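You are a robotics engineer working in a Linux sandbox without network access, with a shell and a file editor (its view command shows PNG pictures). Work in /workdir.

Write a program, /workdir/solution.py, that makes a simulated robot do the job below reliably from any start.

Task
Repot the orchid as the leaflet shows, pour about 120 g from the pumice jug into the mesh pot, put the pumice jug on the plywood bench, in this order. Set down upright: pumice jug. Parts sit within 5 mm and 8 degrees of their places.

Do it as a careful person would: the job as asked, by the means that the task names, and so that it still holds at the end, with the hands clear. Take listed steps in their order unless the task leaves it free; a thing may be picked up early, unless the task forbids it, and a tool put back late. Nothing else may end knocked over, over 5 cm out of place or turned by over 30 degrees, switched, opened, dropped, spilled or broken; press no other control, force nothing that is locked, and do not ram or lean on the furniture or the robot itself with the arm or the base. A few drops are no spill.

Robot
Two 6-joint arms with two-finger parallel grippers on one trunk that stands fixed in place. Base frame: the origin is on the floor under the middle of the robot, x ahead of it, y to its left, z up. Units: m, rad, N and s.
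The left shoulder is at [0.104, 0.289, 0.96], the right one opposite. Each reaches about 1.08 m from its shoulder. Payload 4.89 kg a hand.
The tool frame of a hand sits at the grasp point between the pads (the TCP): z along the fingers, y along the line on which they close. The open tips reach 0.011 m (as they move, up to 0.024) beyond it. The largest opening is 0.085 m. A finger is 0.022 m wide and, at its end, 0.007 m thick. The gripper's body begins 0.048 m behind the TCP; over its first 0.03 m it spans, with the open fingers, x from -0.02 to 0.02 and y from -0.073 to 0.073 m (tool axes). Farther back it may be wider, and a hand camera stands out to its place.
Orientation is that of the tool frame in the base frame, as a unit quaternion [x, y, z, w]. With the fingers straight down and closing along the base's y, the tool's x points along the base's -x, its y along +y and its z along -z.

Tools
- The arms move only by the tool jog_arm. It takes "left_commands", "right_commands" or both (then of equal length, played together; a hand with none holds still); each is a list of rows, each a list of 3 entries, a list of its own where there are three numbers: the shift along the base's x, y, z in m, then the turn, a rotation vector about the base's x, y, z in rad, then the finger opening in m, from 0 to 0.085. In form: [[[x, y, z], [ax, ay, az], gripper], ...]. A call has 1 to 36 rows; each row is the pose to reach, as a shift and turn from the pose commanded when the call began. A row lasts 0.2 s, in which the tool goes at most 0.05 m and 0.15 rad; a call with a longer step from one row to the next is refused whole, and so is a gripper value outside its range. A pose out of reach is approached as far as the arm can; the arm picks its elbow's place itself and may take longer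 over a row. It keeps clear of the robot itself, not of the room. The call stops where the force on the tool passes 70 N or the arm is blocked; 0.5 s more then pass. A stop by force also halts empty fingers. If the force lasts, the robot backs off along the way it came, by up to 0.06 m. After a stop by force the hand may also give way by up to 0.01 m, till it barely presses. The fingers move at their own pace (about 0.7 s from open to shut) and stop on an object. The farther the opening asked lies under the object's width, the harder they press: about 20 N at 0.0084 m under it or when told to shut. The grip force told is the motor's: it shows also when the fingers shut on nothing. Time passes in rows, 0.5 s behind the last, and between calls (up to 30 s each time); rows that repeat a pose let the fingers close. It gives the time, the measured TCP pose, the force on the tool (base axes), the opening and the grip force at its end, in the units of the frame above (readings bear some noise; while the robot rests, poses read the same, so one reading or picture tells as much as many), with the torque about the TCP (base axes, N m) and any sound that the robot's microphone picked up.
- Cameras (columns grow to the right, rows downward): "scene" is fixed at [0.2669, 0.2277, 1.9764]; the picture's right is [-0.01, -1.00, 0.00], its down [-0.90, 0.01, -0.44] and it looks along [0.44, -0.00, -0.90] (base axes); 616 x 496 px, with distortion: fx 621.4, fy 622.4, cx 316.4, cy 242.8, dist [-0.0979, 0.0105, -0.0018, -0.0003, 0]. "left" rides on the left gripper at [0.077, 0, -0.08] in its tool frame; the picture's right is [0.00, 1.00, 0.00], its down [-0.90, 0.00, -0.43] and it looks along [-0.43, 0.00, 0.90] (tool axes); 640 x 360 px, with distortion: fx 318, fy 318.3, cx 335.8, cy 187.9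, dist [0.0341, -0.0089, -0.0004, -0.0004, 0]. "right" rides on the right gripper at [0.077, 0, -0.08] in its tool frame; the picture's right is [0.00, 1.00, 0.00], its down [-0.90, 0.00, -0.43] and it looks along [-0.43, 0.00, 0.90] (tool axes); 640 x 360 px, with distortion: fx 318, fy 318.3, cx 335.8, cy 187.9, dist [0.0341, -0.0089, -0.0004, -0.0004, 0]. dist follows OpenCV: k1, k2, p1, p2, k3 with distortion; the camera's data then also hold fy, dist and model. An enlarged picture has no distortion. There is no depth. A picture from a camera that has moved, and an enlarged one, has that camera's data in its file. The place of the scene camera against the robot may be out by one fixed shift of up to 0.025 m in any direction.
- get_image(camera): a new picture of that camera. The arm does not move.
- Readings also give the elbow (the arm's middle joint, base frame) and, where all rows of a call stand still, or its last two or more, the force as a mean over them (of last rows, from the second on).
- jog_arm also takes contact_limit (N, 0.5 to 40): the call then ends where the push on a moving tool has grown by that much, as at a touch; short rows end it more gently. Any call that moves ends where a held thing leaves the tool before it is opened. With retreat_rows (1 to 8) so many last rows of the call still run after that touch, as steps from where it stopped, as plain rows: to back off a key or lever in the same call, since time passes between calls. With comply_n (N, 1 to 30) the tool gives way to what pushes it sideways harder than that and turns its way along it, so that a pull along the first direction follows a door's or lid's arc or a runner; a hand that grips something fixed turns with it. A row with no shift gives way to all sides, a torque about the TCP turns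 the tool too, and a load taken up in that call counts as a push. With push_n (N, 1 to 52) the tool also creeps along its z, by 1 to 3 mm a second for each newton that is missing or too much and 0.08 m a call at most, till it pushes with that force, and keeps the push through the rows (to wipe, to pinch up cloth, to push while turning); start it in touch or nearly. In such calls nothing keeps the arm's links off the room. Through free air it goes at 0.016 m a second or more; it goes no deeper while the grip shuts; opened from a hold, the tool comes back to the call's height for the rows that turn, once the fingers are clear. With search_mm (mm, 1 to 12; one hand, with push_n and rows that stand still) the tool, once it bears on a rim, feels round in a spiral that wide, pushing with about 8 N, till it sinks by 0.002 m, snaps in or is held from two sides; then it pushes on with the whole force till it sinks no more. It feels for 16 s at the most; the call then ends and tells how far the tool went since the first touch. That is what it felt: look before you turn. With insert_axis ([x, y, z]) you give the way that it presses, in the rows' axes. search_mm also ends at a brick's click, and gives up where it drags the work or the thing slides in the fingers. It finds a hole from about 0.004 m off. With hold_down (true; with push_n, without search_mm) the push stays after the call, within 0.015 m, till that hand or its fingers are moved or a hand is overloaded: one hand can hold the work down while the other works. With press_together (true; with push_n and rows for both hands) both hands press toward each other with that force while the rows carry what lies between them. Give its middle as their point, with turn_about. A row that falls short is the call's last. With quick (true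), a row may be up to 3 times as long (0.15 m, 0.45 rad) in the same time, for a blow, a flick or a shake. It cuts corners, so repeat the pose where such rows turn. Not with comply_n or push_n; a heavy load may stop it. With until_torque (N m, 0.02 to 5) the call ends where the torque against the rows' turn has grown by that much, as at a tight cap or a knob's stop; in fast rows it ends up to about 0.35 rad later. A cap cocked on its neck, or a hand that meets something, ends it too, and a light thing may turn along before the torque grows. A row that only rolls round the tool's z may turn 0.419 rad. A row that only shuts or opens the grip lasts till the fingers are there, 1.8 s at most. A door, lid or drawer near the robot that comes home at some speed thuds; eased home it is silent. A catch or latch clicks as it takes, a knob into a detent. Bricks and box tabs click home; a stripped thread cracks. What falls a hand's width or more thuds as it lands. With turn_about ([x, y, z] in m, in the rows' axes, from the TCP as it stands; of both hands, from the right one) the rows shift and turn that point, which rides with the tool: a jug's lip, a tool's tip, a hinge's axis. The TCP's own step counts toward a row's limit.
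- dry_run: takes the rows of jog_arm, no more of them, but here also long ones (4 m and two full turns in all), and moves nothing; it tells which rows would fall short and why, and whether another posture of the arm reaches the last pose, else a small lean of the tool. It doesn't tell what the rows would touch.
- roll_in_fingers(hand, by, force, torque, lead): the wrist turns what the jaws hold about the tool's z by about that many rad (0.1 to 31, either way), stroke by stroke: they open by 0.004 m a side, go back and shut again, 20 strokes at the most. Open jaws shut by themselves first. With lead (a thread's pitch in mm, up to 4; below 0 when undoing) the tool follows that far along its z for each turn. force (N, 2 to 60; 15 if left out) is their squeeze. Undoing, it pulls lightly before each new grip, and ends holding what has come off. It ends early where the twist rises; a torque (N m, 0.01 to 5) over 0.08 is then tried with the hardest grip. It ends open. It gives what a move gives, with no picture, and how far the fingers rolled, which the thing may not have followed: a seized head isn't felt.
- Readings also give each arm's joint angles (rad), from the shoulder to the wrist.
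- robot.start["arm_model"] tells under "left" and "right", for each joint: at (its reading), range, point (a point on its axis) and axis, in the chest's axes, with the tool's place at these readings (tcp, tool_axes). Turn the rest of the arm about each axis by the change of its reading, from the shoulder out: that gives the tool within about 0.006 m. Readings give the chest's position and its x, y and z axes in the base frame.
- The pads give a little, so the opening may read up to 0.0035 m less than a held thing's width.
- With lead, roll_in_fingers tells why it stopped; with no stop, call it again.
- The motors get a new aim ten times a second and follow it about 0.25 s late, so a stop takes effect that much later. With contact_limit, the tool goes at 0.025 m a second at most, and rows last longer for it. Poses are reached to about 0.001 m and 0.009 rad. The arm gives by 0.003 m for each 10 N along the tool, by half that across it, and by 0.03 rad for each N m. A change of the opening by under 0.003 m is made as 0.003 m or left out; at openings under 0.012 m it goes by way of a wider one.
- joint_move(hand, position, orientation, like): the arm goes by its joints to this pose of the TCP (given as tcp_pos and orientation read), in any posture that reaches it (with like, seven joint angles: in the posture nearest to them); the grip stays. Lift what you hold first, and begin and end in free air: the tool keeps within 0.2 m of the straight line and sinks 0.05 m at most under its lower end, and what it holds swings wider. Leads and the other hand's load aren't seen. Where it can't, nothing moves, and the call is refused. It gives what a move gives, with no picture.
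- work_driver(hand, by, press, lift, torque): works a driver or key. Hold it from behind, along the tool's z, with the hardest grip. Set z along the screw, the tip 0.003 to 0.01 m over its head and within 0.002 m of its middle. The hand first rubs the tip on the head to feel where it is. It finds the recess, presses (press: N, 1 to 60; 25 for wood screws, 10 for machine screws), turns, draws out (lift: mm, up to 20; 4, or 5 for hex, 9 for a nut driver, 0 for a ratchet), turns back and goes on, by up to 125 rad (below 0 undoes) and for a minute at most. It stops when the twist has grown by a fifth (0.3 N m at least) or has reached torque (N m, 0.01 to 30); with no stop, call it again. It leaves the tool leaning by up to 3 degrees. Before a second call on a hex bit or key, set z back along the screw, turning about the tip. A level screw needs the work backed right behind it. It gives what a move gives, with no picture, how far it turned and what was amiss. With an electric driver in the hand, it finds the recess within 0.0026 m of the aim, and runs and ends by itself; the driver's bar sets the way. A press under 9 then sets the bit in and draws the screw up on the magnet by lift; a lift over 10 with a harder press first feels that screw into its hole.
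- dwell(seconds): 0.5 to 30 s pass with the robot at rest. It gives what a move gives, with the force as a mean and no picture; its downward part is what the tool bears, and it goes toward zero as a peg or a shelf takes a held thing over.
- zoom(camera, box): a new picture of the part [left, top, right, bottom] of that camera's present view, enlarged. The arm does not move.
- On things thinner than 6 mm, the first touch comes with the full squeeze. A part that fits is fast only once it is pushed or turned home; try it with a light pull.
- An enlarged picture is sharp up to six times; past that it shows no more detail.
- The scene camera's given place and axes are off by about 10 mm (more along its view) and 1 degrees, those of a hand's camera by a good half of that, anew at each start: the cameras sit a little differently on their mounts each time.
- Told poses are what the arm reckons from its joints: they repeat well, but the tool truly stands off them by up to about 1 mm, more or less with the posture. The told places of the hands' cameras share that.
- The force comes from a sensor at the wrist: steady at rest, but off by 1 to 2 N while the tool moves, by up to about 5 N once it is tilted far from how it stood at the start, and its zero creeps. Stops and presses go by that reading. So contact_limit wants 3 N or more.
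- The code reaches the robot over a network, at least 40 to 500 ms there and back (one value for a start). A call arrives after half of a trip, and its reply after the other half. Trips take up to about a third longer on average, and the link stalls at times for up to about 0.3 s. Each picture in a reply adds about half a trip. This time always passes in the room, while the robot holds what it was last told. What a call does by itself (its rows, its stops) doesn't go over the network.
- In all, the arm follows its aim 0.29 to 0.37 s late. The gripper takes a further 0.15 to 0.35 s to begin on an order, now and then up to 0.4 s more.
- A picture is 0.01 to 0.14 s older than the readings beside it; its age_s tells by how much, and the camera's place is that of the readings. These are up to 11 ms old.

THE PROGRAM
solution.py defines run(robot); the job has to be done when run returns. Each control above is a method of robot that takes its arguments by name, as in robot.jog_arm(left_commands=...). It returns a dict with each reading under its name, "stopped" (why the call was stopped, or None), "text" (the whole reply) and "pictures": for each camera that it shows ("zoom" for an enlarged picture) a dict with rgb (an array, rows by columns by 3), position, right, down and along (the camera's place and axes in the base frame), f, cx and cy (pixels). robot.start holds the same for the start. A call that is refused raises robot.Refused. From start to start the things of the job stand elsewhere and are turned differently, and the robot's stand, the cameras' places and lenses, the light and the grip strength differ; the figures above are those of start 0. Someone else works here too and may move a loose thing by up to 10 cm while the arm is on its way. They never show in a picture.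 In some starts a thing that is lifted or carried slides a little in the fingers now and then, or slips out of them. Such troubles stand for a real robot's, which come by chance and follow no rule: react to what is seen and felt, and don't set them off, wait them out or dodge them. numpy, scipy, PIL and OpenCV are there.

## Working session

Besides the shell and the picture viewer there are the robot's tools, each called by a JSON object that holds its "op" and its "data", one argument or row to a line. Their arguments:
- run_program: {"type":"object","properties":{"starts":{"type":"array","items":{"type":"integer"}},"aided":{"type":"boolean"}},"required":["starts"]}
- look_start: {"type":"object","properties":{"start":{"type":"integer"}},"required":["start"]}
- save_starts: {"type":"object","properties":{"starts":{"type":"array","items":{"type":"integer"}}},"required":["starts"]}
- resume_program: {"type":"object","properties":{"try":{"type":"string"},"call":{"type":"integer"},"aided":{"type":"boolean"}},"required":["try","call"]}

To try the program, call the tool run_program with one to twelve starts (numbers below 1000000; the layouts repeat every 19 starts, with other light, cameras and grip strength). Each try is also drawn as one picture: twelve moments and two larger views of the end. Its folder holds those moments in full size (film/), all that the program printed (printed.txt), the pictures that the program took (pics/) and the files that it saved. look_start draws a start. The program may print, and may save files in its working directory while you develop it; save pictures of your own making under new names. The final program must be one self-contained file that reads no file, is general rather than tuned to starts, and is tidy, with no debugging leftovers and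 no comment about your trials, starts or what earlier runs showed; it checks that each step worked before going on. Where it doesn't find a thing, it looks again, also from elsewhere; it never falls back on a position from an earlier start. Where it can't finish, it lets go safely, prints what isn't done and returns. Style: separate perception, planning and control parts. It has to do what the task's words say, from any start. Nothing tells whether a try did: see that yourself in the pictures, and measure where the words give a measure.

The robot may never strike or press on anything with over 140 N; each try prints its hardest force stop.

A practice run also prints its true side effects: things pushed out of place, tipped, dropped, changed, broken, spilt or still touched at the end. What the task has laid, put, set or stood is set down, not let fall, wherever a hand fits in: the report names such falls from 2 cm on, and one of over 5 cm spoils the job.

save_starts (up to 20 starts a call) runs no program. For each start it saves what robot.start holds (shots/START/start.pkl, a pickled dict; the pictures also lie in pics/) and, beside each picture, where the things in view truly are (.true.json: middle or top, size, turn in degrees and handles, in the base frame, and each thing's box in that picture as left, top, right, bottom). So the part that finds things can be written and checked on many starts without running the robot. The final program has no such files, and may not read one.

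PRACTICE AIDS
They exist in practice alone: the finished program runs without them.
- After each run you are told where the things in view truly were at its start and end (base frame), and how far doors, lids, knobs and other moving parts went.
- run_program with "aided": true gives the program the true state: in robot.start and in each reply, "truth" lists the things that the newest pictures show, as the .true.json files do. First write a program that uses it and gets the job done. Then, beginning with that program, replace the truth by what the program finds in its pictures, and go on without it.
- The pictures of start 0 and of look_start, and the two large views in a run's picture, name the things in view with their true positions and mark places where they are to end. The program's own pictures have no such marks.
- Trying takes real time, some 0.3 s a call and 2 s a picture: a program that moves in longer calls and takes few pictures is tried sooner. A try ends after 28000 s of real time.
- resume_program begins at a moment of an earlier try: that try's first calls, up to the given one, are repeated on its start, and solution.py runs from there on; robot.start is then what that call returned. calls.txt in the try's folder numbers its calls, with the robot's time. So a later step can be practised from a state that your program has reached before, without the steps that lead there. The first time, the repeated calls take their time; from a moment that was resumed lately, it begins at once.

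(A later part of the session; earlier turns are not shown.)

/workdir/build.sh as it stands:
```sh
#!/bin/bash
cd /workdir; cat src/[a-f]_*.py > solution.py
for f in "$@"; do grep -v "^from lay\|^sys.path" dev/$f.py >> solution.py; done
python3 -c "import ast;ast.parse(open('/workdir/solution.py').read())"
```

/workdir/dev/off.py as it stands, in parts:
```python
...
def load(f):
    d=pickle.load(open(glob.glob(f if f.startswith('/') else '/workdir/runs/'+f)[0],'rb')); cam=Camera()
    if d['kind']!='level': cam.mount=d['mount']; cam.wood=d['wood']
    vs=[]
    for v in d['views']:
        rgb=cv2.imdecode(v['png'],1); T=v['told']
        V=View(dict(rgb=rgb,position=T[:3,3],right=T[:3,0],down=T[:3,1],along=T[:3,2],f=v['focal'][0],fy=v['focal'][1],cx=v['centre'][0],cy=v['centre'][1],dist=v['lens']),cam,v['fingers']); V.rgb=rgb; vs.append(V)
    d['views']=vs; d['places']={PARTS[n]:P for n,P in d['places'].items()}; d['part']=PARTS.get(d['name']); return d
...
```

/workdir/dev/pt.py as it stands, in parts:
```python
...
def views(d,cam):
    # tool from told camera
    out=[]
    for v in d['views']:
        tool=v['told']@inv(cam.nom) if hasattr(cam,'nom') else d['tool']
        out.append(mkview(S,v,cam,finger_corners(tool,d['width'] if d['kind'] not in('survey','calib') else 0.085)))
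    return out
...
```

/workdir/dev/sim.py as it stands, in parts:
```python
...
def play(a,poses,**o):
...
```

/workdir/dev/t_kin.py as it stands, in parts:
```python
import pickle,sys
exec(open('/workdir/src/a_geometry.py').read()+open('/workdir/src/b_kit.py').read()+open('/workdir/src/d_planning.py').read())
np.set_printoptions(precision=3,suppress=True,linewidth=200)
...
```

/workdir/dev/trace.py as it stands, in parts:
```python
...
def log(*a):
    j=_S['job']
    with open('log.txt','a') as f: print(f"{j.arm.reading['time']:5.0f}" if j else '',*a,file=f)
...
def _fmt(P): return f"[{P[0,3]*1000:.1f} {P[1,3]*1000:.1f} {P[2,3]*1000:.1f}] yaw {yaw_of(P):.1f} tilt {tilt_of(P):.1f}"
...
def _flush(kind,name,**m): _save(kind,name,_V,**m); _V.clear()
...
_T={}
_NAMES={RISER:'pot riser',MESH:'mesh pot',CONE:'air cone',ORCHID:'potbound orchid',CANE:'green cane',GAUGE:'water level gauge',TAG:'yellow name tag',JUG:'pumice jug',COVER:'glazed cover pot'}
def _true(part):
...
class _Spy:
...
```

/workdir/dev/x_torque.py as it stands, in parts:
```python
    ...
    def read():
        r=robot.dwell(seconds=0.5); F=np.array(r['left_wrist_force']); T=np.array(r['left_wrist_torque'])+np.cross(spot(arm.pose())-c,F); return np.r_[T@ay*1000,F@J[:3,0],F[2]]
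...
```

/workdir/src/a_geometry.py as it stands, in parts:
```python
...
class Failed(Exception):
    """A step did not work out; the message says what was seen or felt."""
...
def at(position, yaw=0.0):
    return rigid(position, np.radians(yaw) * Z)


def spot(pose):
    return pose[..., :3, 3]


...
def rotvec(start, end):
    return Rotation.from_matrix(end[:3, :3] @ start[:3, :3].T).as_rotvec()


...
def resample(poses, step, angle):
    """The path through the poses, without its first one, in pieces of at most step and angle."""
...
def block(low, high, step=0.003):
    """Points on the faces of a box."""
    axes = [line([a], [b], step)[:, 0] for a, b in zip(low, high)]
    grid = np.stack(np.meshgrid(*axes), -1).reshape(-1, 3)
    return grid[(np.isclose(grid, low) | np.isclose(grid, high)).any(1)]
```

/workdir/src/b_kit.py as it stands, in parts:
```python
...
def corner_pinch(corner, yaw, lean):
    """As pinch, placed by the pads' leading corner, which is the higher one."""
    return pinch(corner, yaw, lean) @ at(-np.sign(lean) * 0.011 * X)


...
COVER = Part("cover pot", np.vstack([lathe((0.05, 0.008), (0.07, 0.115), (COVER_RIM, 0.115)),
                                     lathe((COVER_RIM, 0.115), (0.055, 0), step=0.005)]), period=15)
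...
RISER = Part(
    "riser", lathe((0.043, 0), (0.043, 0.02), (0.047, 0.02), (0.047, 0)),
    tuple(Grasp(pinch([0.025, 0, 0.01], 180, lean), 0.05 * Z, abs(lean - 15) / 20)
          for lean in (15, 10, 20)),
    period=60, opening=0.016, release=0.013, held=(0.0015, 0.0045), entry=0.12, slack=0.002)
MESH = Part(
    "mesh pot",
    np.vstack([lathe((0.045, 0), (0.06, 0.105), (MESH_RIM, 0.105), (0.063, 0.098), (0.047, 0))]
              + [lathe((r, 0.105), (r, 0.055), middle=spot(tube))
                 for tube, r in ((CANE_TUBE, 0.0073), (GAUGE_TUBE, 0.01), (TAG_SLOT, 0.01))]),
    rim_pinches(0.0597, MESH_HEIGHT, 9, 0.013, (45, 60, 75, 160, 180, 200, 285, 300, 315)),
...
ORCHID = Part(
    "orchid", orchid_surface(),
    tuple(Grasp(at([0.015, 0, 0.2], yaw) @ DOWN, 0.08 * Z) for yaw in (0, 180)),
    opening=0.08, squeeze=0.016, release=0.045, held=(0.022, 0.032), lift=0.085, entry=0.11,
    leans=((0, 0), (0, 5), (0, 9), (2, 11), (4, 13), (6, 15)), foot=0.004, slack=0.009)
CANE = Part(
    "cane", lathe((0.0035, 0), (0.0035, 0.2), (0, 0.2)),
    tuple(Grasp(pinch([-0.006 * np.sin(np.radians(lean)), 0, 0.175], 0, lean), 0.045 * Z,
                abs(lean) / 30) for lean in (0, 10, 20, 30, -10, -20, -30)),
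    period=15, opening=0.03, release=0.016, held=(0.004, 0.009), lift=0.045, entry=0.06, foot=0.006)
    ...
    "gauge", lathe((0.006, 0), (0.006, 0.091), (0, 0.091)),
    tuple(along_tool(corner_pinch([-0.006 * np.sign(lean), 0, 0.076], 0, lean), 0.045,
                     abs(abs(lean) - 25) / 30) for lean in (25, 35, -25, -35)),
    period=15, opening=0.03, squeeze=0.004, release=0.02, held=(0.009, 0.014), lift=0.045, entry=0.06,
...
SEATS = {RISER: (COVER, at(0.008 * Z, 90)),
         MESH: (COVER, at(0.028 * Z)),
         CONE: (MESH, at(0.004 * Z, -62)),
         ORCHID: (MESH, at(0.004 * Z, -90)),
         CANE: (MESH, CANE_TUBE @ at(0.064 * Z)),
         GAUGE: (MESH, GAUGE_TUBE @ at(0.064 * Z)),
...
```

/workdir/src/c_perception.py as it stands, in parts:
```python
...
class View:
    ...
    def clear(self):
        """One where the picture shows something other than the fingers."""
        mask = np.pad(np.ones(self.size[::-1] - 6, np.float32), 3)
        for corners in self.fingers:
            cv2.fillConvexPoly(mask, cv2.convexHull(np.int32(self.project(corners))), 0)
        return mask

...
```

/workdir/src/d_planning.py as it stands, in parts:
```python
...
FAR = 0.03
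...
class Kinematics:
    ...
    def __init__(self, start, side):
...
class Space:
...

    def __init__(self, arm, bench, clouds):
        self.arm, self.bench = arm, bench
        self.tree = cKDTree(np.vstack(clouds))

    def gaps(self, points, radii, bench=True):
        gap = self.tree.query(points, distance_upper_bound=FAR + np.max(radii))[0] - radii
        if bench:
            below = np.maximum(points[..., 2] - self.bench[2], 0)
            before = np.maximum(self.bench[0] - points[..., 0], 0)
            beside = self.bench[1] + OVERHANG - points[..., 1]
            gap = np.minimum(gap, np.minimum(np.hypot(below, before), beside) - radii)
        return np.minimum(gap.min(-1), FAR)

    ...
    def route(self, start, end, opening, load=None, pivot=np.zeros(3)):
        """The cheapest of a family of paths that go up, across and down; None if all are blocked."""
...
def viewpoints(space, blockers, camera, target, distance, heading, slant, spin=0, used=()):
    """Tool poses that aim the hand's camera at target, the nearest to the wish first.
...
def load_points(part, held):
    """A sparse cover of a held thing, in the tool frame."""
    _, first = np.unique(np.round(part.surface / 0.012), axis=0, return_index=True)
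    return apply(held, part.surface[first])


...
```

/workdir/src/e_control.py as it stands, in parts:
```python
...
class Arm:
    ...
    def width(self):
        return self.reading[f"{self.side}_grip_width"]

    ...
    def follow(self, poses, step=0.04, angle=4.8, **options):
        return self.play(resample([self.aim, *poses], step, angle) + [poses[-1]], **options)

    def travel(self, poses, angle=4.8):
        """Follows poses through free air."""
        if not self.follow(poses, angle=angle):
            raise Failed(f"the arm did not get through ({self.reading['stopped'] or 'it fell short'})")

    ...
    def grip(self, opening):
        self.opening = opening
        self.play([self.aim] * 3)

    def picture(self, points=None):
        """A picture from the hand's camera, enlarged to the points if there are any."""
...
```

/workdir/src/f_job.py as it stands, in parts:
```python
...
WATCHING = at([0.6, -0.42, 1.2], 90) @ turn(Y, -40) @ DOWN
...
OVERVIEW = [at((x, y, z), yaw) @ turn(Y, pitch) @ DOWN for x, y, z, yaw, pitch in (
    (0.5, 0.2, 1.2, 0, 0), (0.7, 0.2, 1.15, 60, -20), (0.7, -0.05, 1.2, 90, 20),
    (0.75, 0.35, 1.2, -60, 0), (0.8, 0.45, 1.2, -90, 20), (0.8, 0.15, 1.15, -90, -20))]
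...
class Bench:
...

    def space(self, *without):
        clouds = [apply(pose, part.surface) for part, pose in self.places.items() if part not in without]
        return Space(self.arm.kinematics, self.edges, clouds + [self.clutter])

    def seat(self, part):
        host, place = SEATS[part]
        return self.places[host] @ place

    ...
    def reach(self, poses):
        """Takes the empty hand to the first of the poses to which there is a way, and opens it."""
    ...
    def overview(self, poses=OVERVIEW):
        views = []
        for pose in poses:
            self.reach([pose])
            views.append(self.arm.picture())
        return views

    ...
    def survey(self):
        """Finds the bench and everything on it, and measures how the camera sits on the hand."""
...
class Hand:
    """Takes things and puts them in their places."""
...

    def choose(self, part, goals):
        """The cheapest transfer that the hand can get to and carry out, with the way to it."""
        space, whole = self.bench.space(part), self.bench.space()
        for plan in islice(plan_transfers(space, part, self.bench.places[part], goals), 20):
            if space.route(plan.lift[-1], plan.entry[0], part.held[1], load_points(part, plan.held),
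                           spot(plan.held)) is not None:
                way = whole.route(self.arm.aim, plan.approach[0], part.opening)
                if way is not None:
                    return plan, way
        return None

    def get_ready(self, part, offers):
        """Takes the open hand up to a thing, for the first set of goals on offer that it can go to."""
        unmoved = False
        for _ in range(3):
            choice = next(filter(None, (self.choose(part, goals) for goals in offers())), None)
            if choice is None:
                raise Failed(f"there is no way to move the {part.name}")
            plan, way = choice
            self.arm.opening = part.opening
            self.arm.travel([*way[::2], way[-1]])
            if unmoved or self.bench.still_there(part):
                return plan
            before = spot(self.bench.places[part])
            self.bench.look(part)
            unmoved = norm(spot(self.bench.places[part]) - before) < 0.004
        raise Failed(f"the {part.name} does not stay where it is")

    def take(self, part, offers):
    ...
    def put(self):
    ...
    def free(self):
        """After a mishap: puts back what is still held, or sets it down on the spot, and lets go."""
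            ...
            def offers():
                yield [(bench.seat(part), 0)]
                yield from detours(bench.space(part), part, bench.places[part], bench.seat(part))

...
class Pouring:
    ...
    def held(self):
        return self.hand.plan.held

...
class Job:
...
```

View /workdir/pics/o.png

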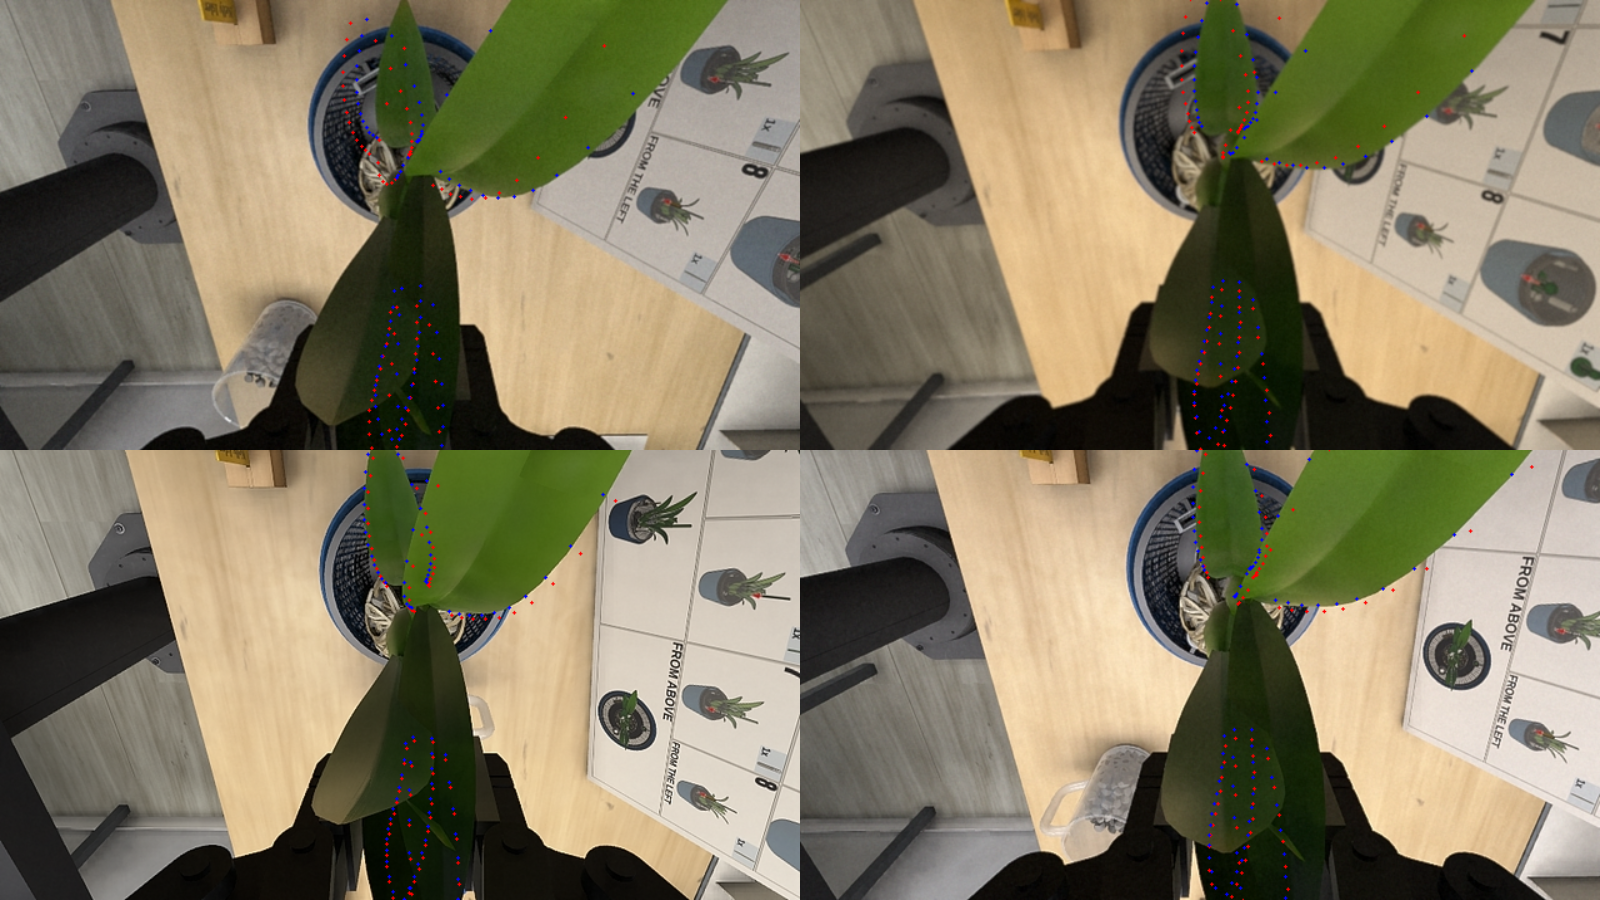

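```bash
cd /workdir; python3 - <<'E'
import re
def sub(f,a,b):
    s=open(f).read(); assert s.count(a)==1,(f,a,s.count(a)); open(f,'w').write(s.replace(a,b))
sub('src/b_kit.py' if 'foot=0.004, slack=0.009' in open('src/b_kit.py').read() else 'src/a_geometry.py','foot=0.004, slack=0.009','foot=0.004, slack=0.02')
sub('src/b_kit.py','''corner_pinch([-0.006 * np.sign(lean), 0, 0.076], 0, lean), 0.045,
                     abs(abs(lean) - 25) / 30) for lean in (25, 35, -25, -35)),''','''corner_pinch([-past * np.sign(lean), 0, 0.076], 0, lean), 0.045,
                     abs(abs(lean) - 25) / 30 + 400 * (0.006 - past))
          for lean in (25, 35, -25, -35) for past in (0.006, 0.004)),''')
sub('src/d_planning.py','''    def __init__(self, arm, bench, clouds):
        self.arm, self.bench = arm, bench
''','''    def __init__(self, arm, bench, clouds, give=0.0):
        self.arm, self.bench, self.give = arm, bench, give      # the latter: how far things may be brushed
''')
sub('src/d_planning.py','''distance_upper_bound=FAR + np.max(radii))[0] - radii''','''distance_upper_bound=FAR + np.max(radii))[0] - radii + self.give''')
sub('src/f_job.py','''    def space(self, *without):''','''    def space(self, *without, give=0.0):''')
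sub('src/f_job.py','''clouds + [self.clutter])''','''clouds + [self.clutter], give)''')
sub('src/f_job.py','''    def choose(self, part, goals):''','''    def choose(self, part, goals, give):''')
sub('src/f_job.py','''space, whole = self.bench.space(part), self.bench.space()''','''space, whole = self.bench.space(part, give=give), self.bench.space()''')
sub('src/f_job.py','''next(filter(None, (self.choose(part, goals) for goals in offers())), None)''','''next(filter(None, (self.choose(part, goals, give)
                                        for give in (0, 0.004) for goals in offers())), None)''')
E
cat > dev/x_drop.py <<'E'

DROPS={}
_carry=Hand.carry
def _dropping(h,tool):
    part=h.plan.part
    if part not in DROPS: return _carry(h,tool)
    u=DROPS.pop(part); arm=h.arm; held=h.plan.held
    way=h.bench.space(part).route(arm.aim,tool,arm.width()+0.002,load_points(part,held),spot(held))
    rows=resample([arm.aim,*way[::2],way[-1]],0.04,4.8); k=max(0,min(len(rows)-1,int(u*len(rows)))-2)
    if k>6: arm.play(rows[:k-6]); rows=rows[k-6:]; k=6
    rows=rows[:k+3]; op=[arm.opening]*k+[part.held[1]+0.012]*3
    arm.reading=arm.robot.jog_arm(left_commands=[[(spot(P)-spot(arm.aim)).tolist(),rotvec(arm.aim,P).tolist(),o] for P,o in zip(rows,op)])
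    arm.aim=arm.pose(); arm.opening=op[-1]; arm.grip(op[-1]); arm.grip(part.squeeze)
    log('DROPPED',part.name,round(u,2),_fmt(arm.pose()@held)); raise Failed('dropped on purpose')
Hand.carry=_dropping
def _rng(robot): return np.random.default_rng(int(robot.start['pictures']['scene']['rgb'][::7,::7].sum()))
E
cat > dev/x_land.py <<'E'

def run(robot):
    _T.update({t['name']:t for t in robot.start.get('truth') or []}); rng=_rng(robot)
    robot=_Spy(robot); job=Job(robot); b=job.bench; h=job.hand; arm=job.arm
    job.watcher.follow([WATCHING]); arm.follow(OVERVIEW[:1]); b.survey()
    def look(part):
        if _true(part) is None: b.overview(OVERVIEW[:3])
        robot.get_image(camera='left'); b.places[part]=_true(part)
    b.still_there=lambda p:True; h.check_grip=lambda:None
    mesh=rng.random()<0.5; gone=[]
    for part in SEATS:
        look(part)
        try:
            if part!=RISER and (part!=MESH or mesh) or mesh: DROPS[part]=rng.random()
            h.take(part,lambda:[[(b.seat(part),0)]]); h.put()
        except Failed as f:
            h.free(); gone.append(part)
            P=b.places[part]; b.places[part]=at((3,0,0))
        if part==MESH:
            if mesh: keep=b.seat(MESH); b.seat=lambda p:keep@SEATS[p][1]
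    _V.clear(); _T.clear(); views=[]
    for pose in OVERVIEW: arm.travel([pose]); views.append(arm.picture())
    _flush('lying','all',true=dict(_T))
    for part in gone:
        t=_T.get(_NAMES[part])
        log('LIES',part.name,t and (np.round((np.array(t['centre'])-spot(b.places[COVER]))*1000),t['yaw'],t['tilt'],t['foot_top_z']))
        if not t: continue
        c=np.array(t['centre']); pts=c+block(-np.array(t['size']).max()/2*np.array([1,1,0.3]),np.array(t['size']).max()/2*np.array([1,1,0.3]),0.02); used=[]
        for hd in (30,-40):
            try: b.reach(viewpoints(b.space(),b.space(),arm.lens,c,0.33 if part in (ORCHID,CANE) else 0.26,hd,22,0,used))
            except Failed: continue
            used.append(spot(arm.picture(pts).pose))
        _flush('close',part.name,true=dict(_T))
E
./build.sh trace x_drop x_land
```

```text
(no output)
```

{"op": "run_program", "data": {
  "starts": [0,2,4,7,9,11,15],
  "aided": true
}}

```text
start 0: the program ran to its end; ended at 482 s after 149 calls; force stops 0; side effects: rp cone on the floor; picture: runs/054_start0/film.png
truly, at the start (base frame, m): pot riser middle [0.803, 0.106, 0.75], turned -85.0 degrees; mesh pot middle [1.034, -0.022, 0.793], turned -64.0 degrees; air cone middle [0.72, 0.225, 0.764], turned -78.0 degrees; potbound orchid middle [0.818, 0.441, 0.869], turned -89.0 degrees; green cane middle [0.738, 0.448, 0.846], turned -90.0 degrees; water level gauge middle [0.735, 0.401, 0.791], turned -90.0 degrees; yellow name tag middle [0.736, 0.351, 0.791], turned -90.0 degrees; pumice jug middle [0.76, -0.043, 0.803], turned 111.0 degrees; plywood bench top [0.96, -0.079, 0.74], turned -90.0 degrees
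truly, at the end (base frame, m): pot riser middle [0.859, 0.042, 0.75], turned -86.0 degrees; mesh pot middle [0.88, 0.262, 0.801], turned -79.0 degrees; air cone middle [0.471, 0.168, 0.016], turned 45.0 degrees; potbound orchid middle [0.929, 0.274, 0.87], turned -87.0 degrees; green cane middle [0.801, 0.343, 0.743], turned 13.0 degrees; water level gauge middle [0.735, 0.4, 0.791], turned -79.0 degrees; yellow name tag middle [0.81, 0.344, 0.746], turned 47.0 degrees; pumice jug middle [0.76, -0.043, 0.803], turned 111.0 degrees; plywood bench top [0.96, -0.079, 0.74], turned -90.0 degrees; outgrown clear pot middle [0.82, 0.437, 0.776], turned -89.0 degrees; glazed cover pot middle [0.88, 0.261, 0.798], turned -90.0 degrees; leaflet middle [1.125, 0.332, 0.873], turned -103.0 degrees; yellow riser middle [0.75, -0.31, 0.792], turned -90.0 degrees; pressure gauge middle [0.75, -0.362, 0.771], turned -90.0 degrees

start 2: the program ran to its end; ended at 473 s after 151 calls; force stops 0; side effects: none; picture: runs/054_start2/film.png
truly, at the start (base frame, m): pot riser middle [0.613, 0.027, 0.75], turned -88.0 degrees; mesh pot middle [0.849, -0.107, 0.793], turned -166.0 degrees; air cone middle [0.916, 0.288, 0.764], turned 63.0 degrees; potbound orchid middle [0.735, 0.388, 0.869], turned -103.0 degrees; green cane middle [0.638, 0.348, 0.846], turned -90.0 degrees; water level gauge middle [0.635, 0.301, 0.791], turned -90.0 degrees; yellow name tag middle [0.636, 0.251, 0.791], turned -90.0 degrees; pumice jug middle [0.636, -0.101, 0.803], turned 180.0 degrees; plywood bench top [0.86, -0.179, 0.74], turned -90.0 degrees; outgrown clear pot middle [0.734, 0.384, 0.776], turned -103.0 degrees; glazed cover pot middle [0.78, 0.161, 0.798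], turned -90.0 degrees; green riser middle [0.65, -0.306, 0.807], turned -90.0 degrees; red riser middle [0.65, -0.254, 0.784], turned -90.0 degrees
truly, at the end (base frame, m): pot riser middle [0.66, 0.069, 0.75], turned -88.0 degrees; mesh pot middle [0.713, -0.015, 0.801], turned 176.0 degrees; air cone middle [0.921, 0.305, 0.764], turned 58.0 degrees; potbound orchid middle [0.883, 0.288, 0.773], turned 67.0 degrees; green cane middle [0.64, 0.346, 0.846], turned -91.0 degrees; water level gauge middle [0.639, 0.172, 0.746], turned 125.0 degrees; yellow name tag middle [0.636, 0.25, 0.791], turned -90.0 degrees; pumice jug middle [0.636, -0.102, 0.803], turned 180.0 degrees; plywood bench top [0.86, -0.179, 0.74], turned -90.0 degrees; glazed cover pot middle [0.78, 0.161, 0.798], turned -90.0 degrees; outgrown clear pot middle [0.725, 0.411, 0.776], turned -101.0 degrees; blue riser middle [0.65, -0.358, 0.799], turned -90.0 degrees; yellow riser middle [0.65, -0.41, 0.792], turned -90.0 degrees; green riser middle [0.65, -0.306, 0.807], turned -90.0 degrees; pressure gauge middle [0.65, -0.462, 0.771], turned -90.0 degrees; red riser middle [0.65, -0.254, 0.784], turned -90.0 degrees

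start 4: the program ran to its end; ended at 425 s after 138 calls; force stops 0; side effects: none; picture: runs/054_start4/film.png
truly, at the start (base frame, m): pot riser middle [0.561, 0.068, 0.75], turned 163.0 degrees; mesh pot middle [0.761, 0.061, 0.793], turned -107.0 degrees; air cone middle [0.599, 0.194, 0.764], turned -157.0 degrees; potbound orchid middle [0.767, 0.494, 0.869], turned -96.0 degrees; green cane middle [0.588, 0.449, 0.846], turned -90.0 degrees; water level gauge middle [0.585, 0.401, 0.791], turned -90.0 degrees; yellow name tag middle [0.586, 0.351, 0.791], turned -90.0 degrees; pumice jug middle [0.575, -0.068, 0.803], turned 173.0 degrees; plywood bench top [0.81, -0.079, 0.74], turned -90.0 degrees; green riser middle [0.6, -0.206, 0.807], turned -90.0 degrees; red riser middle [0.6, -0.154, 0.784], turned -90.0 degrees; blue riser middle [0.6, -0.258, 0.799], turned -90.0 degrees; yellow riser middle [0.6, -0.31, 0.792], turned -90.0 degrees
truly, at the end (base frame, m): pot riser middle [0.731, 0.262, 0.758], turned 150.0 degrees; mesh pot middle [0.73, 0.263, 0.821], turned -88.0 degrees; air cone middle [0.739, 0.265, 0.789], turned 84.0 degrees; potbound orchid middle [0.84, 0.288, 0.794], turned -131.0 degrees; green cane middle [0.58, 0.447, 0.846], turned -74.0 degrees; water level gauge middle [0.585, 0.401, 0.791], turned -83.0 degrees; yellow name tag middle [0.706, 0.306, 0.887], turned -150.0 degrees; pumice jug middle [0.575, -0.068, 0.803], turned 173.0 degrees; plywood bench top [0.81, -0.079, 0.74], turned -90.0 degrees; glazed cover pot middle [0.73, 0.261, 0.798], turned -90.0 degrees; outgrown clear pot middle [0.766, 0.487, 0.776], turned -97.0 degrees; leaflet middle [0.974, 0.24, 0.873], turned -94.0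 degrees; yellow riser middle [0.6, -0.31, 0.792], turned -90.0 degrees; pressure gauge middle [0.6, -0.362, 0.771], turned -90.0 degrees; blue riser middle [0.6, -0.258, 0.799], turned -90.0 degrees; nozzle strainer middle [0.6, -0.439, 0.759], turned -90.0 degrees

start 7: the program ran to its end; ended at 452 s after 143 calls; force stops 0; side effects: none; picture: runs/054_start7/film.png
truly, at the start (base frame, m): pot riser middle [0.528, 0.074, 0.75], turned -95.0 degrees; mesh pot middle [0.685, -0.109, 0.793], turned -75.0 degrees; air cone middle [0.626, 0.027, 0.764], turned -89.0 degrees; potbound orchid middle [0.733, 0.372, 0.869], turned -122.0 degrees; green cane middle [0.538, 0.349, 0.846], turned -90.0 degrees; water level gauge middle [0.535, 0.301, 0.791], turned -90.0 degrees; yellow name tag middle [0.536, 0.251, 0.791], turned -90.0 degrees; pumice jug middle [0.454, -0.132, 0.803], turned -119.0 degrees; plywood bench top [0.76, -0.179, 0.74], turned -90.0 degrees; glazed cover pot middle [0.68, 0.161, 0.798], turned -90.0 degrees; outgrown clear pot middle [0.731, 0.368, 0.776], turned -122.0 degrees; green riser middle [0.55, -0.306, 0.807], turned -90.0 degrees; red riser middle [0.55, -0.254, 0.784], turned -90.0 degrees
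truly, at the end (base frame, m): pot riser middle [0.53, 0.073, 0.75], turned -92.0 degrees; mesh pot middle [0.704, -0.008, 0.793], turned -85.0 degrees; potbound orchid middle [0.72, 0.258, 0.866], turned -89.0 degrees; green cane middle [0.67, 0.136, 0.819], turned 18.0 degrees; yellow name tag middle [0.568, 0.18, 0.749], turned -140.0 degrees; pumice jug middle [0.454, -0.132, 0.803], turned -119.0 degrees; plywood bench top [0.76, -0.179, 0.74], turned -90.0 degrees; glazed cover pot middle [0.68, 0.161, 0.798], turned -90.0 degrees; outgrown clear pot middle [0.731, 0.368, 0.776], turned -122.0 degrees; blue riser middle [0.55, -0.358, 0.799], turned -90.0 degrees; yellow riser middle [0.55, -0.41, 0.792], turned -90.0 degrees; green riser middle [0.55, -0.306, 0.807], turned -90.0 degrees; pressure gauge middle [0.55, -0.462, 0.771], turned -90.0 degrees; leaflet middle [0.977, 0.078, 0.873], turned -94.0 degrees; red riser middle [0.55, -0.254, 0.784], turned -90.0 degrees

start 9: the program ran to its end; ended at 460 s after 142 calls; force stops 0; side effects: none; picture: runs/054_start9/film.png
truly, at the start (base frame, m): pot riser middle [0.504, 0.096, 0.75], turned -126.0 degrees; mesh pot middle [0.7, -0.133, 0.793], turned 71.0 degrees; air cone middle [0.461, 0.234, 0.764], turned 88.0 degrees; potbound orchid middle [0.724, 0.372, 0.869], turned -97.0 degrees; green cane middle [0.538, 0.349, 0.846], turned -90.0 degrees; water level gauge middle [0.535, 0.301, 0.791], turned -90.0 degrees; yellow name tag middle [0.536, 0.251, 0.791], turned -90.0 degrees; pumice jug middle [0.511, -0.156, 0.803], turned 167.0 degrees; green riser middle [0.55, -0.306, 0.807], turned -90.0 degrees; red riser middle [0.55, -0.254, 0.784], turned -90.0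 degrees; blue riser middle [0.55, -0.358, 0.799], turned -90.0 degrees; outgrown clear pot middle [0.724, 0.368, 0.776], turned -97.0 degrees; yellow mist nozzle middle [0.68, -0.244, 0.755], turned -90.0 degrees; yellow riser middle [0.55, -0.41, 0.792], turned -90.0 degrees; green mist nozzle middle [0.68, -0.299, 0.755], turned -90.0 degrees
truly, at the end (base frame, m): mesh pot middle [0.68, 0.162, 0.821], turned -90.0 degrees; air cone middle [0.459, 0.233, 0.764], turned 82.0 degrees; potbound orchid middle [0.738, 0.347, 0.869], turned -105.0 degrees; green cane middle [0.531, 0.356, 0.846], turned -105.0 degrees; water level gauge middle [0.646, 0.136, 0.817], turned -110.0 degrees; yellow name tag middle [0.489, 0.208, 0.741], turned 165.0 degrees; pumice jug middle [0.511, -0.156, 0.803], turned 167.0 degrees; plywood bench top [0.76, -0.179, 0.74], turned -90.0 degrees; glazed cover pot middle [0.68, 0.161, 0.798], turned -90.0 degrees; outgrown clear pot middle [0.736, 0.345, 0.776], turned -125.0 degrees; blue riser middle [0.55, -0.358, 0.799], turned -90.0 degrees; yellow riser middle [0.55, -0.41, 0.792], turned -90.0 degrees; green riser middle [0.55, -0.306, 0.807], turned -90.0 degrees; pressure gauge middle [0.55, -0.462, 0.771], turned -90.0 degrees; red riser middle [0.55, -0.254, 0.784], turned -90.0 degrees

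start 11: the program ran to its end; ended at 494 s after 159 calls; force stops 0; side effects: none; picture: runs/054_start11/film.png
truly, at the start (base frame, m): pot riser middle [0.649, -0.005, 0.75], turned 52.0 degrees; mesh pot middle [0.802, 0.0, 0.793], turned -4.0 degrees; air cone middle [0.617, 0.156, 0.764], turned 55.0 degrees; potbound orchid middle [0.736, 0.392, 0.869], turned -122.0 degrees; green cane middle [0.638, 0.349, 0.846], turned -90.0 degrees; water level gauge middle [0.635, 0.301, 0.791], turned -90.0 degrees; yellow name tag middle [0.636, 0.251, 0.791], turned -90.0 degrees; pumice jug middle [0.618, -0.142, 0.803], turned 177.0 degrees; plywood bench top [0.86, -0.179, 0.74], turned -90.0 degrees
truly, at the end (base frame, m): pot riser middle [0.664, 0.027, 0.75], turned -112.0 degrees; mesh pot middle [0.782, 0.161, 0.801], turned -63.0 degrees; air cone middle [0.618, 0.157, 0.764], turned 56.0 degrees; potbound orchid middle [0.77, 0.24, 0.858], turned -167.0 degrees; green cane middle [0.669, 0.356, 0.744], turned -174.0 degrees; yellow name tag middle [0.59, 0.177, 0.741], turned 142.0 degrees; pumice jug middle [0.618, -0.142, 0.803], turned 177.0 degrees; plywood bench top [0.86, -0.179, 0.74], turned -90.0 degrees; glazed cover pot middle [0.78, 0.161, 0.798], turned -90.0 degrees; outgrown clear pot middle [0.735, 0.39, 0.776], turned -123.0 degrees; blue riser middle [0.65, -0.358, 0.799], turned -90.0 degrees; yellow riser middle [0.65, -0.41, 0.792], turned -90.0 degrees; green riser middle [0.65, -0.306, 0.807], turned -90.0 degrees; leaflet middle [1.006, 0.09, 0.873], turned -83.0 degrees; red riser middle [0.65, -0.254, 0.784], turned -90.0 degrees

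start 15: the program ran to its end; ended at 476 s after 151 calls; force stops 0; side effects: rp old pot tipped; picture: runs/054_start15/film.png
truly, at the start (base frame, m): pot riser middle [0.677, 0.228, 0.75], turned -95.0 degrees; mesh pot middle [0.846, 0.064, 0.793], turned 105.0 degrees; air cone middle [0.741, 0.429, 0.764], turned 47.0 degrees; potbound orchid middle [0.834, 0.5, 0.869], turned -99.0 degrees; green cane middle [0.688, 0.448, 0.846], turned -90.0 degrees; water level gauge middle [0.685, 0.401, 0.791], turned -90.0 degrees; yellow name tag middle [0.686, 0.351, 0.791], turned -90.0 degrees; pumice jug middle [0.676, -0.045, 0.803], turned -150.0 degrees; plywood bench top [0.91, -0.079, 0.74], turned -90.0 degrees
truly, at the end (base frame, m): pot riser middle [0.674, 0.23, 0.75], turned -95.0 degrees; mesh pot middle [0.913, 0.129, 0.793], turned 104.0 degrees; air cone middle [0.752, 0.408, 0.764], turned 27.0 degrees; potbound orchid middle [0.83, 0.532, 0.762], turned 160.0 degrees; green cane middle [0.68, 0.446, 0.846], turned -104.0 degrees; water level gauge middle [0.685, 0.401, 0.791], turned -81.0 degrees; yellow name tag middle [0.801, 0.307, 0.792], turned -153.0 degrees; pumice jug middle [0.676, -0.045, 0.803], turned -150.0 degrees; plywood bench top [0.91, -0.079, 0.74], turned -90.0 degrees; glazed cover pot middle [0.83, 0.261, 0.798], turned -90.0 degrees; leaflet middle [1.104, 0.298, 0.873], turned -92.0 degrees; yellow riser middle [0.7, -0.31, 0.792], turned -90.0 degrees; pressure gauge middle [0.7, -0.362, 0.771], turned -90.0 degrees; blue riser middle [0.7, -0.258, 0.799], turned -90.0 degrees; nozzle strainer middle [0.7, -0.439, 0.759], turned -90.0 degrees
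```

```bash
cd /workdir; grep -hE "LIES|DROPPED" runs/054_*/log.txt | sort -k2,3 -s | cut -c1-120; cd dev; cat > t2.py <<'E'
from off import *
for name in ('orchid','rest'):
  ims=[]
  for f in sorted(glob.glob(f'/workdir/runs/054*/d*_close_*')):
    d=load(f); t=d['true'].get({'orchid':'potbound orchid','cane':'green cane','gauge':'water level gauge','name tag':'yellow name tag','riser':'pot riser'}.get(d['name'],d['name']))
    if (d['name']=='orchid')!=(name=='orchid') or not d['views'] or not t or t['tilt']<4: continue
    im=cv2.resize(d['views'][0].rgb[...,::-1],(512,288) if name=='orchid' else (384,216)).copy(); cv2.putText(im,f.split('/')[3][9:]+' '+d['name']+f" t{t['tilt']}",(4,16),0,0.55,(0,0,255),2); ims.append(im)
  n=3 if name=='orchid' else 4
  ims+= [0*ims[0]]*(-len(ims)%n)
  cv2.imwrite(f'/workdir/pics/{name}.png',np.vstack([np.hstack(ims[k:k+n]) for k in range(0,len(ims),n)]))
E
python3 t2.py
```

```text
  241 DROPPED air cone 0.81 [880.5 260.2 918.2] yaw -76.8 tilt 0.1
  223 DROPPED air cone 0.04 [616.4 156.4 829.2] yaw 55.1 tilt 0.2
  220 DROPPED air cone 0.53 [778.8 356.7 886.0] yaw 45.5 tilt 0.4
  229 DROPPED air cone 0.32 [872.1 295.3 872.9] yaw 63.1 tilt 0.2
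  224 DROPPED air cone 0.86 [720.5 256.2 916.5] yaw -124.7 tilt 0.3
  202 DROPPED air cone 0.93 [679.3 161.1 886.0] yaw -92.1 tilt 0.2
  235 DROPPED air cone 0.05 [446.3 240.0 824.2] yaw 88.0 tilt 0.4
  297 DROPPED cane 0.45 [792.5 396.3 922.7] yaw -90.1 tilt 0.5
  294 DROPPED cane 0.76 [795.6 194.9 891.0] yaw -89.9 tilt 0.5
  280 DROPPED cane 0.33 [720.8 417.6 891.2] yaw -89.9 tilt 0.3
  286 DROPPED cane 0.21 [638.2 349.1 876.2] yaw -89.8 tilt 0.2
  275 DROPPED cane 0.09 [587.9 449.2 849.2] yaw -90.0 tilt 0.2
  262 DROPPED cane 0.96 [726.4 162.7 891.4] yaw -90.0 tilt 0.2
  297 DROPPED cane 0.26 [538.1 348.4 907.0] yaw -89.7 tilt 0.3
  322 DROPPED gauge 0.35 [742.5 389.1 923.0] yaw -90.0 tilt 0.2
  329 DROPPED gauge 0.81 [751.8 134.0 891.5] yaw -90.1 tilt 0.5
  303 DROPPED gauge 0.44 [723.6 344.1 891.5] yaw -89.9 tilt 0.2
  314 DROPPED gauge 0.84 [751.3 133.3 892.7] yaw -89.8 tilt 0.1
  299 DROPPED gauge 0.4 [608.0 366.7 921.6] yaw -89.7 tilt 0.4
  289 DROPPED gauge 0.88 [658.4 122.1 890.7] yaw -90.0 tilt 0.3
  325 DROPPED gauge 0.84 [658.0 120.0 912.4] yaw -90.5 tilt 0.3
  191 DROPPED mesh pot 0.85 [780.4 161.9 884.1] yaw 12.8 tilt 1.1
  197 DROPPED mesh pot 0.45 [823.0 -4.6 902.5] yaw -46.8 tilt 1.6
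  350 DROPPED name tag 0.46 [822.0 317.7 921.8] yaw 146.4 tilt 4.7
  361 DROPPED name tag 0.43 [678.3 235.0 891.4] yaw 158.8 tilt 4.5
  328 DROPPED name tag 0.75 [807.5 302.7 890.6] yaw 135.5 tilt 4.2
  346 DROPPED name tag 0.15 [636.0 250.2 877.1] yaw 179.8 tilt 0.1
  325 DROPPED name tag 0.96 [708.4 303.6 892.1] yaw 118.0 tilt 0.0
  325 DROPPED name tag 0.69 [620.4 218.4 892.4] yaw 136.3 tilt 4.0
  357 DROPPED name tag 0.34 [566.3 239.1 921.4] yaw 165.0 tilt 3.6
  270 DROPPED orchid 0.92 [880.5 260.5 892.0] yaw -90.0 tilt 4.8
  258 DROPPED orchid 0.63 [766.7 238.3 882.1] yaw -100.8 tilt 0.4
  254 DROPPED orchid 0.73 [828.6 289.0 880.9] yaw -91.4 tilt 0.5
  259 DROPPED orchid 0.48 [756.5 272.7 881.3] yaw -96.8 tilt 0.3
  250 DROPPED orchid 0.57 [749.1 374.4 911.6] yaw -93.1 tilt 0.3
  232 DROPPED orchid 0.69 [692.7 213.4 881.3] yaw -98.0 tilt 0.1
  271 DROPPED orchid 0.28 [723.0 368.3 912.6] yaw -97.1 tilt 0.2
  160 DROPPED riser 0.71 [756.6 130.6 897.6] yaw 34.3 tilt 0.3
  160 DROPPED riser 0.48 [715.5 236.4 896.6] yaw -93.7 tilt 0.2
  164 DROPPED riser 0.61 [706.9 103.4 897.1] yaw -89.1 tilt 0.0
  159 DROPPED riser 0.34 [528.0 73.7 882.8] yaw -94.9 tilt 0.3
  400 LIES air cone (array([-410.,  -92., -724.]), 45.0, 110, [-0.019, 0.05])
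  419 LIES air cone (array([-163.,   -5.,   24.]), 56.0, 0, [0.74, 0.788])
  397 LIES air cone (array([-79., 148.,  25.]), 27.0, 0, [0.74, 0.788])
  410 LIES air cone (array([141., 143.,  25.]), 58.0, 0, [0.74, 0.788])
  357 LIES air cone (array([ 9.,  4., 49.]), 84.0, 108, [0.755, 0.823])
  388 LIES air cone (array([ 1., -2., 33.]), -108.0, 0, [0.748, 0.796])
  387 LIES air cone (array([-221.,   73.,   24.]), 82.0, 0, [0.74, 0.788])
  444 LIES cane (array([-80.,  83.,   3.]), 13.0, 90, [0.739, 0.748])
  443 LIES cane (array([-112.,  194.,    4.]), -174.0, 90, [0.739, 0.748])
  430 LIES cane (array([-151.,  186.,  107.]), -104.0, 5, [0.746, 0.946])
  434 LIES cane (array([-140.,  184.,  107.]), -91.0, 5, [0.746, 0.946])
  388 LIES cane (array([-140.,  190.,  106.]), -87.0, 3, [0.746, 0.946])
  414 LIES cane (array([ -9., -26.,  80.]), 18.0, 46, [0.746, 0.892])
  419 LIES cane (array([-149.,  196.,  106.]), -105.0, 4, [0.746, 0.946])
  458 LIES gauge (array([-146.,  140.,   51.]), -79.0, 0, [0.746, 0.837])
  468 LIES gauge (array([-10.,   2.,  41.]), 153.0, 125, [0.75, 0.812])
  443 LIES gauge (array([-146.,  141.,   52.]), -81.0, 0, [0.746, 0.837])
  447 LIES gauge (array([-141.,   10.,    7.]), 125.0, 90, [0.74, 0.752])
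  401 LIES gauge (array([-145.,  140.,   51.]), -83.0, 0, [0.746, 0.837])
  427 LIES gauge (array([-17.,   4.,  20.]), -16.0, 90, [0.752, 0.766])
  431 LIES gauge (array([-34., -24.,  77.]), -110.0, 14, [0.771, 0.863])
  408 LIES mesh pot (array([ 1., -1., 61.]), -64.0, 0, [0.748, 0.853])
  379 LIES mesh pot (array([  82., -131.,   54.]), 104.0, 0, [0.74, 0.845])
  398 LIES mesh pot (array([ -67., -177.,   62.]), 176.0, 71, [0.72, 0.883])
  376 LIES mesh pot (array([  25., -170.,   54.]), -85.0, 82, [0.713, 0.874])
  469 LIES name tag (array([-71.,  84.,   6.]), 47.0, 95, [0.74, 0.753])
  482 LIES name tag (array([-191.,   15.,    1.]), 142.0, 90, [0.74, 0.742])
  455 LIES name tag (array([-30.,  47.,  53.]), -153.0, 11, [0.748, 0.837])
  461 LIES name tag (array([-144.,   88.,   52.]), -90.0, 1, [0.746, 0.836])
  412 LIES name tag (array([-24.,  45., 147.]), -150.0, 2, [0.842, 0.932])
  439 LIES name tag (array([-111.,   18.,   10.]), -140.0, 90, [0.74, 0.758])
  446 LIES name tag (array([-191.,   48.,    1.]), 165.0, 90, [0.74, 0.742])
  417 LIES orchid (array([ 48.,  14., 130.]), -87.0, 36, [0.75, 0.991])
  431 LIES orchid (array([-21., 100., 125.]), -155.0, 0, [0.74, 0.99])
  412 LIES orchid (array([ -1., 272.,  23.]), 160.0, 96, [0.71, 0.814])
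  421 LIES orchid (array([103., 126.,  34.]), 67.0, 87, [0.703, 0.842])
  372 LIES orchid (array([110.,  27.,  54.]), -131.0, 79, [0.686, 0.902])
  401 LIES orchid (array([ 40.,  97., 127.]), -94.0, 2, [0.738, 0.995])
  406 LIES orchid (array([ 58., 187., 129.]), -105.0, 0, [0.744, 0.994])
  383 LIES riser (array([ -22., -218.,   10.]), -86.0, 0, [0.74, 0.76])
  390 LIES riser (array([-117., -135.,   10.]), -112.0, 180, [0.74, 0.76])
  361 LIES riser (array([-157.,  -30.,   11.]), -95.0, 0, [0.74, 0.76])
  379 LIES riser (array([-120.,  -93.,   11.]), -88.0, 0, [0.74, 0.76])
  356 LIES riser (array([-149.,  -89.,   11.]), -92.0, 0, [0.74, 0.76])
```

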